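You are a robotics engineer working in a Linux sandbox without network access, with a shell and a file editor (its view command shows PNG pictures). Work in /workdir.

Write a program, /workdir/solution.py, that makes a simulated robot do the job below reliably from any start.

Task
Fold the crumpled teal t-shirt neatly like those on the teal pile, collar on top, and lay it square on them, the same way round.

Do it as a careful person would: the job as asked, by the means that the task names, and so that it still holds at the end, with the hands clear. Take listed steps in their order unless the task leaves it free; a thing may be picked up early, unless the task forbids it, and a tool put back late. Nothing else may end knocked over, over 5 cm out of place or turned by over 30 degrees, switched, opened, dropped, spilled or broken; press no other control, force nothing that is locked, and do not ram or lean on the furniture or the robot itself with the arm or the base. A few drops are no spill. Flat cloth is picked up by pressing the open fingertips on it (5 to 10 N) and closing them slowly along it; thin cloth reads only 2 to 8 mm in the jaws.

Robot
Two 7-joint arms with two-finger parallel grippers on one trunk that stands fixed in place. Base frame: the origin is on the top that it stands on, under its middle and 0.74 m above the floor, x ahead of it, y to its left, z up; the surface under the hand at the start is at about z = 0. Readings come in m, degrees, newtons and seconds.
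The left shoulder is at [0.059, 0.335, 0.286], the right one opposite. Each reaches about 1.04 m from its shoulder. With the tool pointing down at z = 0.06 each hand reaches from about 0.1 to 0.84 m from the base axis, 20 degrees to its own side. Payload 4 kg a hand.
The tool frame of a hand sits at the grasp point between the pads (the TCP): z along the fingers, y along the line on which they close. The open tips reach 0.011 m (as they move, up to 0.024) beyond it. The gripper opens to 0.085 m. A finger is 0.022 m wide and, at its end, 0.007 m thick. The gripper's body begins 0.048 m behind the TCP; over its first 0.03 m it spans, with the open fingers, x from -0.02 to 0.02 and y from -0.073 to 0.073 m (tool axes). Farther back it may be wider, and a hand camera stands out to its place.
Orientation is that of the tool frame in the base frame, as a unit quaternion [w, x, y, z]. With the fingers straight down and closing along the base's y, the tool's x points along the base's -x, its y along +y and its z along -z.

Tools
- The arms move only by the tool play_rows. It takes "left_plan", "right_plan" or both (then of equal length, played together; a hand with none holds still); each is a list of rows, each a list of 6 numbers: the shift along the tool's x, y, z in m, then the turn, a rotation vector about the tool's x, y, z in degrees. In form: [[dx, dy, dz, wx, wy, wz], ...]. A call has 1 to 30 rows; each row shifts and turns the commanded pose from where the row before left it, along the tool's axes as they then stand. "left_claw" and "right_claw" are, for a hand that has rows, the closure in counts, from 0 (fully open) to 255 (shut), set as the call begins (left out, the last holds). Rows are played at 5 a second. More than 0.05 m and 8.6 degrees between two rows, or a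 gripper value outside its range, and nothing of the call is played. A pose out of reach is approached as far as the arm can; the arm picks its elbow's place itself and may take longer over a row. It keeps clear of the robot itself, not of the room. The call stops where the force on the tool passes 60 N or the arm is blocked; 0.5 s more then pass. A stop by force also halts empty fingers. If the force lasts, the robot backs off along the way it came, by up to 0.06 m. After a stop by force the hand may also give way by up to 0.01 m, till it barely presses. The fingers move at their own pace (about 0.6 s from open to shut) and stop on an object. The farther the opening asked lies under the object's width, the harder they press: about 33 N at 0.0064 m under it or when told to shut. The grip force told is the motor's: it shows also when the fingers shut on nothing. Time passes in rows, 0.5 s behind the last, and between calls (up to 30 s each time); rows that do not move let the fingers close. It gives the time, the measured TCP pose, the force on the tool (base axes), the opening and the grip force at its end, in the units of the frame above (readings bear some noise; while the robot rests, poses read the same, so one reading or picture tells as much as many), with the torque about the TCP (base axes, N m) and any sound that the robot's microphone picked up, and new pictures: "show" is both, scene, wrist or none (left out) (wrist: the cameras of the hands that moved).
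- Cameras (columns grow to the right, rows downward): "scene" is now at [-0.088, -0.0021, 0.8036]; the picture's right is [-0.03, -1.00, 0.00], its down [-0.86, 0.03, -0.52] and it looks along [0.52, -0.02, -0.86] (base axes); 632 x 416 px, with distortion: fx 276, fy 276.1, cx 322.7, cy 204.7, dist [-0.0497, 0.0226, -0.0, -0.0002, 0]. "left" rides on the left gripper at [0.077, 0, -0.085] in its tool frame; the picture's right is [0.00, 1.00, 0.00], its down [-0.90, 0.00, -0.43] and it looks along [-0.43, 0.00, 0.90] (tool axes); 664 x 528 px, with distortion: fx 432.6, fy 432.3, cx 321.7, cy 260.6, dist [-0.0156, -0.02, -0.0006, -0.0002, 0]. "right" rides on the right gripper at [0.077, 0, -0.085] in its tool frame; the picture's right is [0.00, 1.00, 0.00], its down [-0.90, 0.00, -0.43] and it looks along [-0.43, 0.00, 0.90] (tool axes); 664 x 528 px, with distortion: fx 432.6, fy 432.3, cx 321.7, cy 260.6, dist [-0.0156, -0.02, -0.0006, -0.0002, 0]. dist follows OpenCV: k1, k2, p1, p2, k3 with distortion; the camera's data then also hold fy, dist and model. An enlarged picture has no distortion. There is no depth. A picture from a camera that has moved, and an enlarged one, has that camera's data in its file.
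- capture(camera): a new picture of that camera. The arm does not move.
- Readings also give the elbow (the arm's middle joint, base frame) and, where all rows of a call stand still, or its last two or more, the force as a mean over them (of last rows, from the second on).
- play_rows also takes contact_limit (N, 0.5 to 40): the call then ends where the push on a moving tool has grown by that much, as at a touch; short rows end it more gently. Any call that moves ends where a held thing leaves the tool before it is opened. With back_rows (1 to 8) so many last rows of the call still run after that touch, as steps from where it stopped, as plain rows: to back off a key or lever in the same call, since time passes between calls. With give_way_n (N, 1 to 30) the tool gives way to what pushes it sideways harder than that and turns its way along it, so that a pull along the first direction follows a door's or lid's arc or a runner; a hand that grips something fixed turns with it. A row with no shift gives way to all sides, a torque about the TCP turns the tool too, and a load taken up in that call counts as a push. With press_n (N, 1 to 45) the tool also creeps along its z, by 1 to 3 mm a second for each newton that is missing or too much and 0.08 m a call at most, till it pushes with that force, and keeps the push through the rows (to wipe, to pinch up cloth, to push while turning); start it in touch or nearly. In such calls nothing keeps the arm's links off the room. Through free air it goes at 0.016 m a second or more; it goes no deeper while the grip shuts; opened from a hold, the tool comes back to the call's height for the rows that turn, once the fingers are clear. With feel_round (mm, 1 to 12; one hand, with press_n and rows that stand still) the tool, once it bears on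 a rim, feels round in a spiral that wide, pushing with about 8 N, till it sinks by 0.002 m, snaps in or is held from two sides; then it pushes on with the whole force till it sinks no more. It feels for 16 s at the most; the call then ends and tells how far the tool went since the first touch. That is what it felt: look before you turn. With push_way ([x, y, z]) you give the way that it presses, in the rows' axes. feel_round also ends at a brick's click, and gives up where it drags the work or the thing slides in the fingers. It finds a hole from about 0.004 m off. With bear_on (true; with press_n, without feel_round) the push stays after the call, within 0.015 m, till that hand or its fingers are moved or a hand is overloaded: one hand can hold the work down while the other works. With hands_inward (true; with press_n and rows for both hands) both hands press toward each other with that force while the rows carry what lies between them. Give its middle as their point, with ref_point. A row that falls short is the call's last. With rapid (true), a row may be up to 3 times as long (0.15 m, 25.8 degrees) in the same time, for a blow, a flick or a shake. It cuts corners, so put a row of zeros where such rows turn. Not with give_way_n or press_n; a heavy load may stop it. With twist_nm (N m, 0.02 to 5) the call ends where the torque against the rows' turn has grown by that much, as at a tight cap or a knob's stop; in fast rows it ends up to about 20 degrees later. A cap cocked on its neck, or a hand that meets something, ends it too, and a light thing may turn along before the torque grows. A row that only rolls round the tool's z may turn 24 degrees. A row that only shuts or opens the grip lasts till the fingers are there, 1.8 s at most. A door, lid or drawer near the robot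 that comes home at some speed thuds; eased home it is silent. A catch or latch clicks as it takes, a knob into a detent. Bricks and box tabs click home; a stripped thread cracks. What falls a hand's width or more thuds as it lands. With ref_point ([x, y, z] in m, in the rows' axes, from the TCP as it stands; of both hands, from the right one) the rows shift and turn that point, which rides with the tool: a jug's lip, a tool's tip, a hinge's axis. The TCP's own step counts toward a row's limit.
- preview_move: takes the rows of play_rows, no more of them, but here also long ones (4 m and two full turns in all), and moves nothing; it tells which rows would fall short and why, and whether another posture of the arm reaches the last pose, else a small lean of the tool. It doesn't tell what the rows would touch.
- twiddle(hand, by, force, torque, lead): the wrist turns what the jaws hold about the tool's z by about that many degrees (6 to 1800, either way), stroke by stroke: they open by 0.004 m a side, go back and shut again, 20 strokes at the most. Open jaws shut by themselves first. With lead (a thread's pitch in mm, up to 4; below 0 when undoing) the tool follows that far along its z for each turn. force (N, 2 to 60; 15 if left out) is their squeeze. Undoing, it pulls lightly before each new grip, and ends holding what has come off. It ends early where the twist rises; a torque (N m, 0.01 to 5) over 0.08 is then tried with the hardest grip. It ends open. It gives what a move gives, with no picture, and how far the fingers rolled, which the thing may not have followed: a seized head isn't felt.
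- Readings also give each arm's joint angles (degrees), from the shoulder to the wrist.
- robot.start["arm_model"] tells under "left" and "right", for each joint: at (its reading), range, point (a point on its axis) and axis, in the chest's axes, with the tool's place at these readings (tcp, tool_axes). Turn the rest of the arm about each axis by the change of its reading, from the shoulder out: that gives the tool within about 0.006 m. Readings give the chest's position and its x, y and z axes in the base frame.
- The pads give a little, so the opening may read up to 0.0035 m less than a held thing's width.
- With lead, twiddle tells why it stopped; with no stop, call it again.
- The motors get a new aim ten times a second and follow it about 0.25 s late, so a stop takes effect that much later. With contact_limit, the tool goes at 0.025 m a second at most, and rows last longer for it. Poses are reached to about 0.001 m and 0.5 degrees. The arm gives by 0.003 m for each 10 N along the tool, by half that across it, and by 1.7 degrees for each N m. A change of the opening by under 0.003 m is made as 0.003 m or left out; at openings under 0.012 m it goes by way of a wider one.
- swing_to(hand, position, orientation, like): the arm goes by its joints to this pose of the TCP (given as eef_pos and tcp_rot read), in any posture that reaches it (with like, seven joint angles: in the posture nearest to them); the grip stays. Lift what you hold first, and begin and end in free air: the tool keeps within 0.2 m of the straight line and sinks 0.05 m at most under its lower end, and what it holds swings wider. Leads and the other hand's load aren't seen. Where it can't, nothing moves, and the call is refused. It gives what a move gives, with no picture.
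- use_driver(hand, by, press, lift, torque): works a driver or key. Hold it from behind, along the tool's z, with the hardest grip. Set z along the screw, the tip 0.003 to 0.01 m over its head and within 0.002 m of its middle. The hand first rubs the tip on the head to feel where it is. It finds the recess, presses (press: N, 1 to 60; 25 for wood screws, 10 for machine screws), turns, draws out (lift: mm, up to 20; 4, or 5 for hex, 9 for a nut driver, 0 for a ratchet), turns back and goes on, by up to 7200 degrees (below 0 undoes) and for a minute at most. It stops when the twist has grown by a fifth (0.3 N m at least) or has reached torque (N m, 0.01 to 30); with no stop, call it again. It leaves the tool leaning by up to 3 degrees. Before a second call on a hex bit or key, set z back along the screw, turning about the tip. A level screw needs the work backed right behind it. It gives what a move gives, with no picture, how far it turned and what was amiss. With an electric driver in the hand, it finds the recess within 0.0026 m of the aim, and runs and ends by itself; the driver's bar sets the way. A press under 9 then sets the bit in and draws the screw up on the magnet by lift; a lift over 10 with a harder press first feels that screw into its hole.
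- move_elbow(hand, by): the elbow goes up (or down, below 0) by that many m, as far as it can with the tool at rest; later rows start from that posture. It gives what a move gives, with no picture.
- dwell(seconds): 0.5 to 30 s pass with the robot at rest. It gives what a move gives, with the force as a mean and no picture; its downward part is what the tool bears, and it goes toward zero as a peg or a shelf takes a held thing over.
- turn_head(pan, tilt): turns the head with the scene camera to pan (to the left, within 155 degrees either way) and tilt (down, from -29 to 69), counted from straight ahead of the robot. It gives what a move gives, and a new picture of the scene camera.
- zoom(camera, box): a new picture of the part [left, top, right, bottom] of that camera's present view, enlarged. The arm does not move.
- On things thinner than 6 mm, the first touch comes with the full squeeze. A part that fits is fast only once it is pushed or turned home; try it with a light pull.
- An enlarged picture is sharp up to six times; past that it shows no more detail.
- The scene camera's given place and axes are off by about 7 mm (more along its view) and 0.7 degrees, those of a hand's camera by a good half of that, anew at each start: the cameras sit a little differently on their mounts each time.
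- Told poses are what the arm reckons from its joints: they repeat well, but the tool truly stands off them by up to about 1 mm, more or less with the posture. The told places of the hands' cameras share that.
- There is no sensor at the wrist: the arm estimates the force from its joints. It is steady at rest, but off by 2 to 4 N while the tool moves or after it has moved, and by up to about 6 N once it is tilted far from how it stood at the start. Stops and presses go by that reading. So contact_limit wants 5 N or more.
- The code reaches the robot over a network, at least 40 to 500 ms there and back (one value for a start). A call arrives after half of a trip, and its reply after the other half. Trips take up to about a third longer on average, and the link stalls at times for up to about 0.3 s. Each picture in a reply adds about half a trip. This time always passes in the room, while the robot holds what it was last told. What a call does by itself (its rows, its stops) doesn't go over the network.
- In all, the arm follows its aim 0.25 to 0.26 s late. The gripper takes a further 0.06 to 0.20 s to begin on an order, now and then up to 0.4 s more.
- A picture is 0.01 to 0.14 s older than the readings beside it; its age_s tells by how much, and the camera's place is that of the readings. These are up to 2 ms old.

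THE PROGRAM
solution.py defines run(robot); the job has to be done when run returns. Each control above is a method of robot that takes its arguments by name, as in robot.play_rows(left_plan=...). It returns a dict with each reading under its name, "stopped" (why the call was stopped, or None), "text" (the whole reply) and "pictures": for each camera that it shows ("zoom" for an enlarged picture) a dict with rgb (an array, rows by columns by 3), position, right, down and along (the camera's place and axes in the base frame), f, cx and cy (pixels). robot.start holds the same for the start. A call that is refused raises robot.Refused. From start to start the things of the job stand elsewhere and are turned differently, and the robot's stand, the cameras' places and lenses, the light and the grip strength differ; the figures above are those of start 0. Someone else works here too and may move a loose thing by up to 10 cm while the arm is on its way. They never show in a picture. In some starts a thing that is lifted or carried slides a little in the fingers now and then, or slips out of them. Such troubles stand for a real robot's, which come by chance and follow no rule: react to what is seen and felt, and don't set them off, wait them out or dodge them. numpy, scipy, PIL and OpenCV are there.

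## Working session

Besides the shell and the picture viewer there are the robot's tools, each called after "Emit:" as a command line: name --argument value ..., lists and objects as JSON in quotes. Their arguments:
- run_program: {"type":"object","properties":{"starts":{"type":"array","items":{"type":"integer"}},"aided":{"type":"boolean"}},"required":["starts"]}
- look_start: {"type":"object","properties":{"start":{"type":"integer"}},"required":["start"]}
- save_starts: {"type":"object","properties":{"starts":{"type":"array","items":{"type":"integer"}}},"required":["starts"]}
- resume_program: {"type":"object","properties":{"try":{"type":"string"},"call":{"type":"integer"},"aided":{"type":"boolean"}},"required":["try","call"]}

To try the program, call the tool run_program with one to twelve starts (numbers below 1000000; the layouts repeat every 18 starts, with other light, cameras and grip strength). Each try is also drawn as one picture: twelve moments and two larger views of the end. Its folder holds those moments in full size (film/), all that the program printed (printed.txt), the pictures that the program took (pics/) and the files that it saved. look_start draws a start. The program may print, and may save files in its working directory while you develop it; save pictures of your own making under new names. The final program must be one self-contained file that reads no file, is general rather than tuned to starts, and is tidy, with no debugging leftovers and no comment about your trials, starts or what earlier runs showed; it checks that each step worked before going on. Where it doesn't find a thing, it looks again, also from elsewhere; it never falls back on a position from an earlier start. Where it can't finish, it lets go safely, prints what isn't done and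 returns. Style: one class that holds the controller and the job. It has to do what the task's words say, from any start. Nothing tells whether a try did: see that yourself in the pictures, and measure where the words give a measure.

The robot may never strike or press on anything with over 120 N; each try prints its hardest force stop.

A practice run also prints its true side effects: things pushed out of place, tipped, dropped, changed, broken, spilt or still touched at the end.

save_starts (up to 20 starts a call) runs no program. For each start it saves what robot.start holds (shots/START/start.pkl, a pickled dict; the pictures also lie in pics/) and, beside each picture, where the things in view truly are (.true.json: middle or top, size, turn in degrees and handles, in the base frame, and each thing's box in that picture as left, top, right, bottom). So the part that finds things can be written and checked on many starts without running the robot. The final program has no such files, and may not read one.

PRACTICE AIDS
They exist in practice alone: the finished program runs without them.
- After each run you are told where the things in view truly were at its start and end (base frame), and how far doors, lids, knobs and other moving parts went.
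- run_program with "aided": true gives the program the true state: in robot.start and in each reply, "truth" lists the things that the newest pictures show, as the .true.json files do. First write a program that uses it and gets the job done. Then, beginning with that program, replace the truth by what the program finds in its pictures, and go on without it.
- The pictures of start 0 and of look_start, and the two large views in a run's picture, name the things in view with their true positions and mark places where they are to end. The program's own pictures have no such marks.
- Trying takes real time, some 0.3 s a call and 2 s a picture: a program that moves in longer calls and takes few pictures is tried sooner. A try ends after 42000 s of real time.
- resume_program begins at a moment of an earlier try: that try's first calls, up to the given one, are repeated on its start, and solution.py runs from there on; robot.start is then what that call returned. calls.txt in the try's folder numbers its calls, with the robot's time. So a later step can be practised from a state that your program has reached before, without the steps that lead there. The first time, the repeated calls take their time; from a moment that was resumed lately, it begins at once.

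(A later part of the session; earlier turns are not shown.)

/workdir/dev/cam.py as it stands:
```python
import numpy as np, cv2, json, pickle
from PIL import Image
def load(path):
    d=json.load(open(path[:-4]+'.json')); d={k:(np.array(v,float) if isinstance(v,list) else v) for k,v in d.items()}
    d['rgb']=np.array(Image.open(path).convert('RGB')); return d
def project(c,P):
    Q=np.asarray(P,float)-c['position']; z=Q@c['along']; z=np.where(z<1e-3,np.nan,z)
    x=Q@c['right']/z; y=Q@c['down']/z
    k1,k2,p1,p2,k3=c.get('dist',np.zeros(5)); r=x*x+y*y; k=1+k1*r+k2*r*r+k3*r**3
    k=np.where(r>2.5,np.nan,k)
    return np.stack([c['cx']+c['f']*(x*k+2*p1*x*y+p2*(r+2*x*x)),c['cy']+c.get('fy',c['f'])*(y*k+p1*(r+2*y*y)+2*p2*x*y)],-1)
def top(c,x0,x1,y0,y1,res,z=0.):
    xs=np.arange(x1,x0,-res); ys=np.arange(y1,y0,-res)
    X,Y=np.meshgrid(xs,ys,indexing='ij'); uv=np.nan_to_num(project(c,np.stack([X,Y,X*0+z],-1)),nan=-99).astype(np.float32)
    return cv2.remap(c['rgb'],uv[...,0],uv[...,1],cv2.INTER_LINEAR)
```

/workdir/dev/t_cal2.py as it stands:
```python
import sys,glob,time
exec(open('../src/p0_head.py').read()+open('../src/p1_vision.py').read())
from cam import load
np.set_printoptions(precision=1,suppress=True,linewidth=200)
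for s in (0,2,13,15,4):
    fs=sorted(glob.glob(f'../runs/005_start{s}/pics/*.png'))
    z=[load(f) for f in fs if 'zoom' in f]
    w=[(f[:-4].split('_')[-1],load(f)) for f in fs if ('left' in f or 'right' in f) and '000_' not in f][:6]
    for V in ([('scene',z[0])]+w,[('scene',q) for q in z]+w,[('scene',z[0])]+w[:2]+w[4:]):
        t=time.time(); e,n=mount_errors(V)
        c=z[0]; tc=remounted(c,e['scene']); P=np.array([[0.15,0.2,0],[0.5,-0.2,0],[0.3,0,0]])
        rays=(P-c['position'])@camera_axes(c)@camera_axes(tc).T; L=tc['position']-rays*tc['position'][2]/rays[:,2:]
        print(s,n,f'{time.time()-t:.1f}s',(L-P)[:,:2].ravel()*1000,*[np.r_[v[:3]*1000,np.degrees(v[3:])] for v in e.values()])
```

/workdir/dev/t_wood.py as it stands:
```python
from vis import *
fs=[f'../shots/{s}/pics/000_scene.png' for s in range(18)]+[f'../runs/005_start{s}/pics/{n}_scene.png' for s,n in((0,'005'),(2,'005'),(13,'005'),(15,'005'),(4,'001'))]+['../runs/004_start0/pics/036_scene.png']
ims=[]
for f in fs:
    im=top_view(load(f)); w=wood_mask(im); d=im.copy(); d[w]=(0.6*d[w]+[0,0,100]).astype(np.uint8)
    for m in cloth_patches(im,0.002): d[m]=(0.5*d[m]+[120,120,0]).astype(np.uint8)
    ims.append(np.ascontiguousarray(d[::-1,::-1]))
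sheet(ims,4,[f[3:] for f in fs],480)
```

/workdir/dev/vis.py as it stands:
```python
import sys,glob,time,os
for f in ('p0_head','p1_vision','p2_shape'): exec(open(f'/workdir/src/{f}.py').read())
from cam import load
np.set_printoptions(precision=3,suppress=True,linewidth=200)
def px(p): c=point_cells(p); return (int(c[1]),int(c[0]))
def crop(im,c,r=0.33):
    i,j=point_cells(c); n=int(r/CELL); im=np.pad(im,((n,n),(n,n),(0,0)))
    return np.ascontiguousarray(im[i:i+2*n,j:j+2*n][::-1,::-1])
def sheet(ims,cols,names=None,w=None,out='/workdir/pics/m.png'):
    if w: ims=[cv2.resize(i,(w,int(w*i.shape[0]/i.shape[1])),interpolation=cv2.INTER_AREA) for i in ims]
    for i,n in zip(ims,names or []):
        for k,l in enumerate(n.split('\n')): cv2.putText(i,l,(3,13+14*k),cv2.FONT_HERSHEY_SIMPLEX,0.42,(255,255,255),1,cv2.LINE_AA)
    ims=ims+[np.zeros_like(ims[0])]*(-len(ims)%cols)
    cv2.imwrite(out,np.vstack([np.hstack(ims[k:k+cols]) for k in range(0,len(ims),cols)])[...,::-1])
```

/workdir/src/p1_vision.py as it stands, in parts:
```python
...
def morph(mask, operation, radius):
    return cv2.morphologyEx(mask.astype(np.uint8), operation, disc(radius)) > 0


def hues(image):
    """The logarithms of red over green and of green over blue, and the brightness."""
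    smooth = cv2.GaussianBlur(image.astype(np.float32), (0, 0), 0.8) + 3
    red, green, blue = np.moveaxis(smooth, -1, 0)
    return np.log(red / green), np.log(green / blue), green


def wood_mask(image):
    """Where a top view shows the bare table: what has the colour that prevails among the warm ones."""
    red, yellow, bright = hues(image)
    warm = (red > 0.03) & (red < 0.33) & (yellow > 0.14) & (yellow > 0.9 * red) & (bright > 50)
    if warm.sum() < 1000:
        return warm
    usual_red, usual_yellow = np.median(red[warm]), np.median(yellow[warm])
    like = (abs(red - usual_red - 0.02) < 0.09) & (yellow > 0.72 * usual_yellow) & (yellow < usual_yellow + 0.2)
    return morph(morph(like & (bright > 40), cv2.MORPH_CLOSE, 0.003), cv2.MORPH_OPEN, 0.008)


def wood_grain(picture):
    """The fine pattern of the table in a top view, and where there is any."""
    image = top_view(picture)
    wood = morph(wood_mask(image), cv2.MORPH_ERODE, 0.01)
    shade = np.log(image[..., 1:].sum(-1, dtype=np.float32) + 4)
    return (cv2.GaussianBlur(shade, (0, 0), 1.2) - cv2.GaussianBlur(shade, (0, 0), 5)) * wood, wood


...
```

View /workdir/pics/m.png

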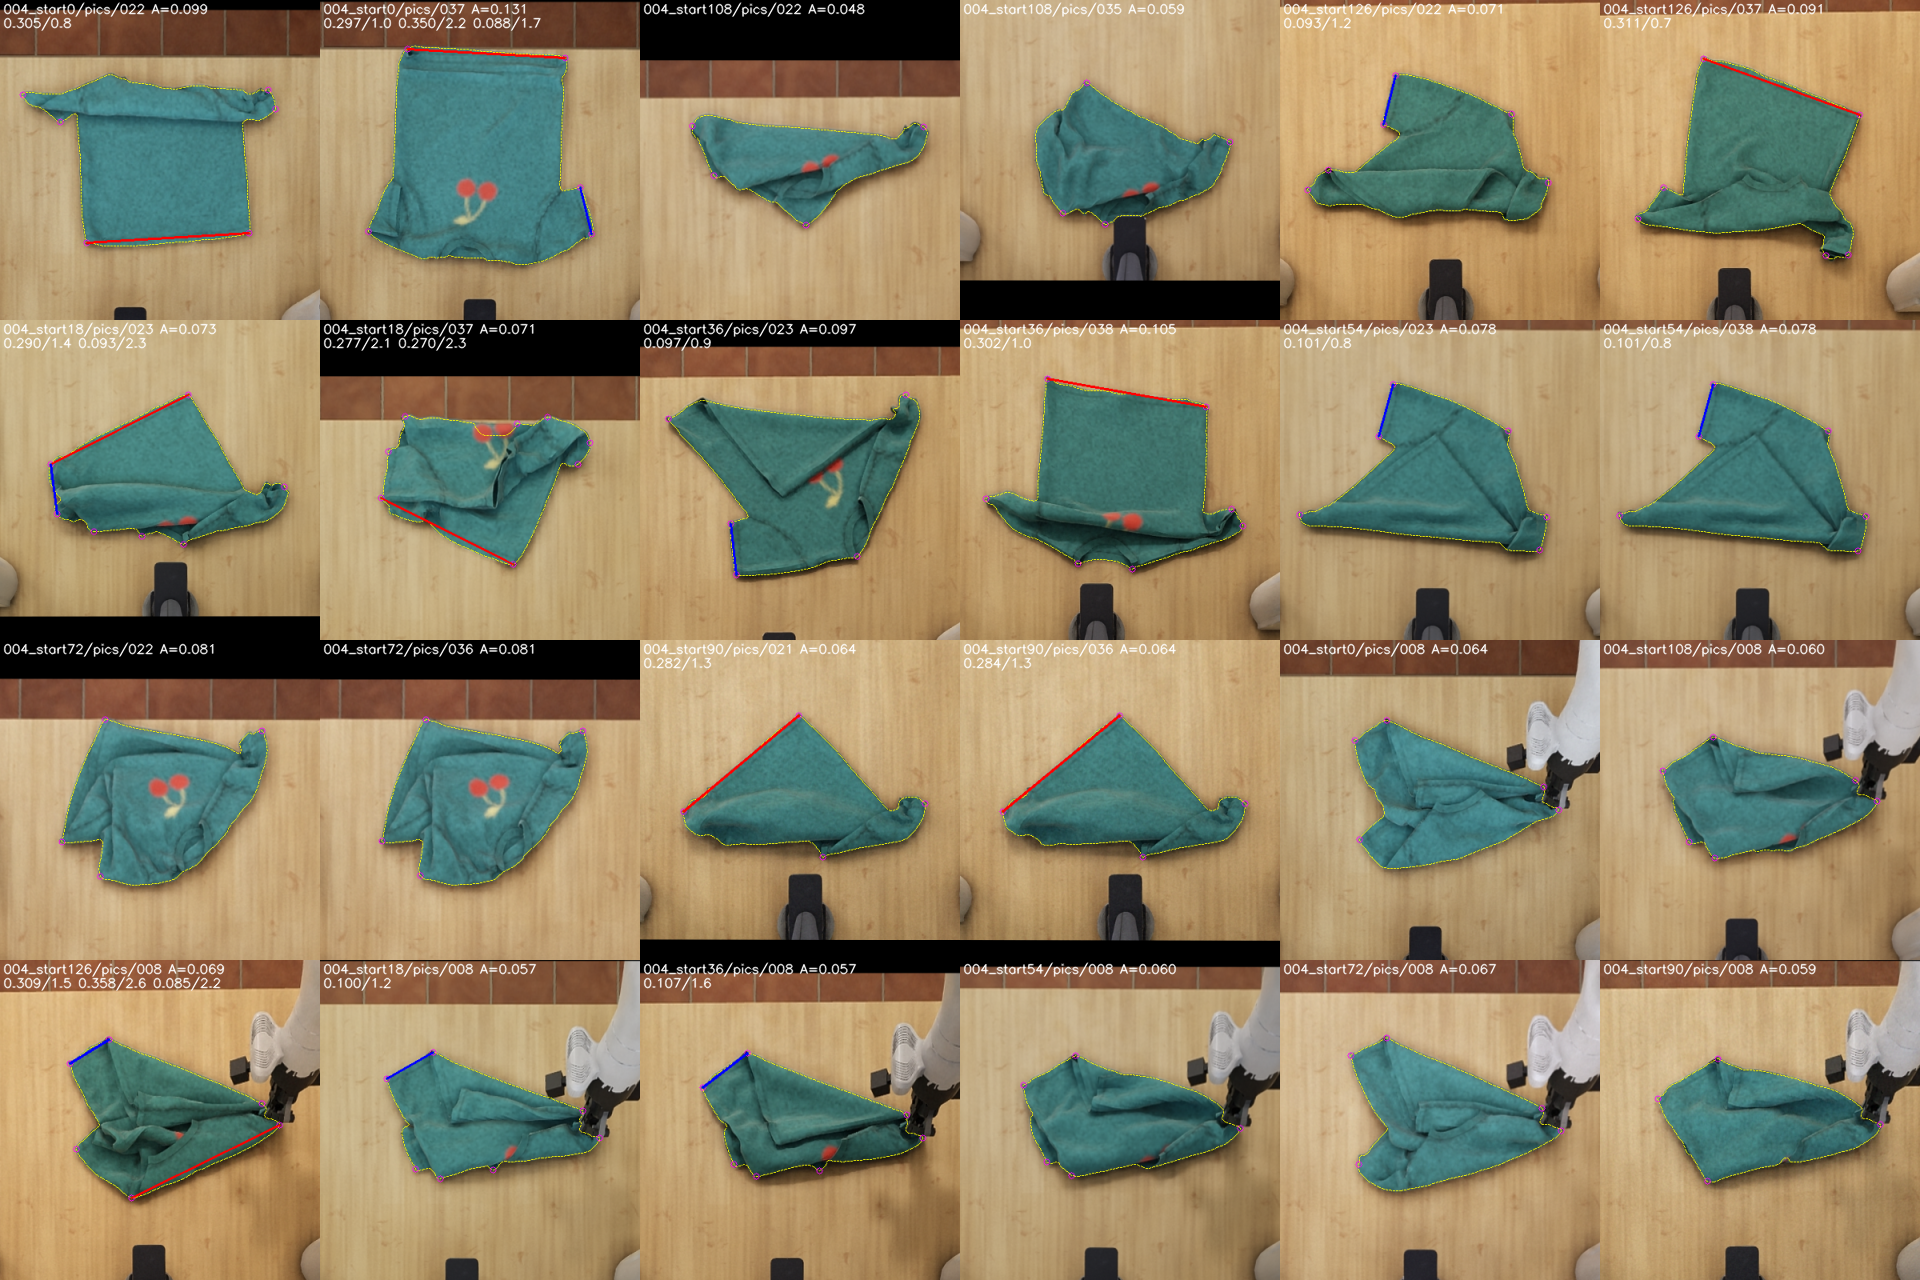

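```bash
cd /workdir/dev; sed -i "s/(2,'005')/(2,'001')/; s/(15,'005')/(15,'001')/" t_wood.py; python3 t_wood.py
```

```text
(no output)
```

View /workdir/pics/m.png

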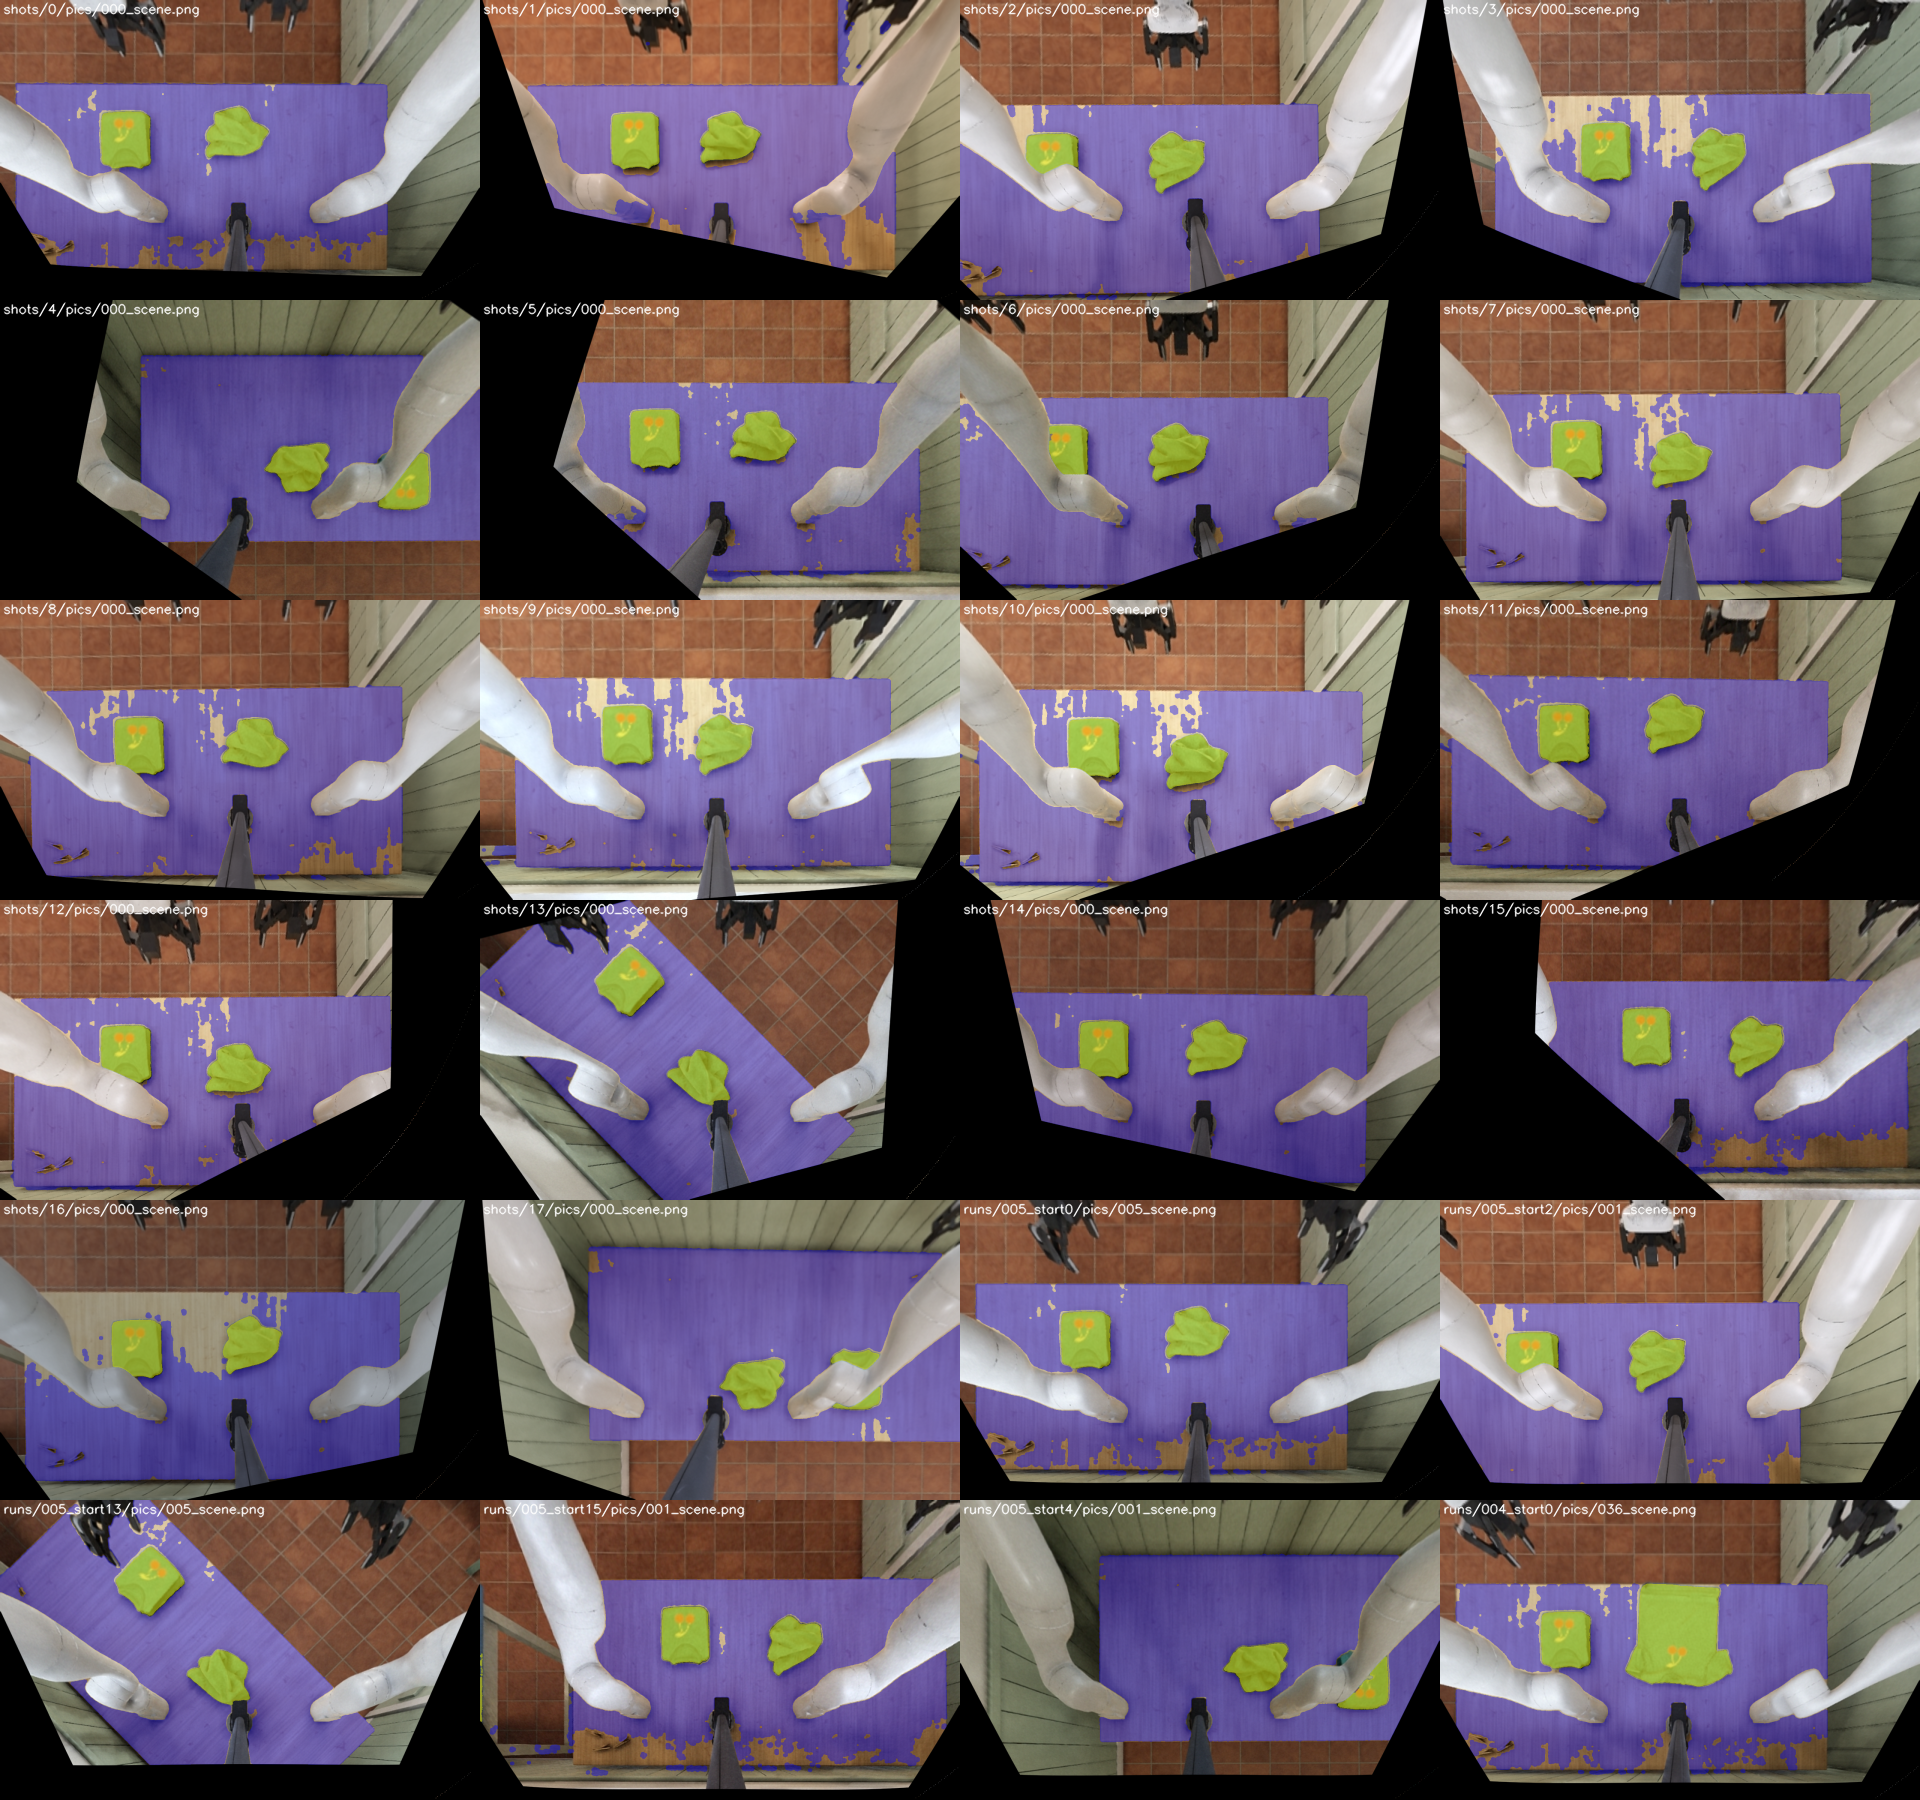

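```bash
cd /workdir/src && python3 - <<'E'
s=open('p1_vision.py').read()
a=s.index('def wood_mask'); b=s.index('def wood_grain')
s=s[:a]+'''def wood_mask(image):
    """Where a top view shows the bare table: the prevailing warm colour, paler in glare and deeper in shade."""
    red, yellow, bright = hues(image)
    warm = (red > 0.02) & (red < 0.33) & (yellow > 0.13) & (yellow > red) & (bright > 50)
    if warm.sum() < 1000:
        return warm
    deeper = yellow - np.median(yellow[warm])
    redder = red - np.median(red[warm]) - 0.45 * deeper
    like = (abs(redder) < 0.06) & (deeper > -0.17) & (deeper < 0.35) & (bright > 35)
    return morph(morph(like, cv2.MORPH_CLOSE, 0.003), cv2.MORPH_OPEN, 0.012)


'''+s[b:]
open('p1_vision.py','w').write(s)
E
cd ../dev; python3 t_wood.py; python3 t_cal2.py | cut -c1-70
```

```text
0 452 1.6s [10.3 -0.4 14.1 -4.7 12.1 -2.7] [  0.8 -15.8  -4.3  -0.3   
0 666 1.9s [10.2 -0.5 14.3 -4.6 12.1 -2.7] [  1.5 -14.4  -4.2  -0.2   
0 253 1.2s [ 9.6 -1.  14.4 -4.7 11.9 -3.1] [  4.8 -13.2  -4.9  -0.1  -
2 147 1.4s [ -7.4 -18.2 -11.6 -20.   -9.8 -18.3] [ 2.9  5.2  0.3 -0.2 
2 219 1.8s [ -7.4 -18.2 -11.5 -19.9  -9.8 -18.2] [ 2.4  5.4  0.5 -0.2 
2 74 0.9s [ -8.1 -19.  -11.5 -19.6 -10.  -18.6] [ 4.3  5.1  0.7 -0.3  
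13 306 1.9s [-3.4  2.6  2.4  1.8 -0.5  1.8] [ 2.1 -1.9 -8.4 -0.1 -0.3 
13 433 2.0s [-3.3  2.7  2.4  1.7 -0.5  1.8] [ 2.1 -1.9 -8.5 -0.1 -0.3 
13 156 0.9s [-3.8  2.6  3.3  1.1 -0.5  1.6] [ 1.6  0.4 -9.8  0.  -0.2 
15 208 1.4s [-8.8  6.9 -8.5  8.5 -8.4  7.3] [-1.6  6.6 -3.6 -0.1 -0.4 
15 289 2.6s [-8.1  7.  -8.5  9.  -8.1  7.7] [-3.2  7.2 -1.8 -0.  -0.3 
15 82 1.1s [-8.4  6.9 -8.4  8.2 -8.1  7.1] [-2.   5.4 -3.5 -0.1 -0.3 -
4 406 1.7s [-2.2 -6.4 -1.3 -1.7 -2.1 -3.6] [ 0.4  7.6  6.6  0.4  0.2 -
4 515 2.2s [-3.9 -6.  -0.5 -4.1 -2.7 -4.7] [ 2.7  8.  -0.3  0.4  0.1 -
4 171 1.1s [-4.1 -5.5 -0.9 -4.3 -3.  -4.4] [ 0.9  8.  -1.   0.3  0.2 -
```

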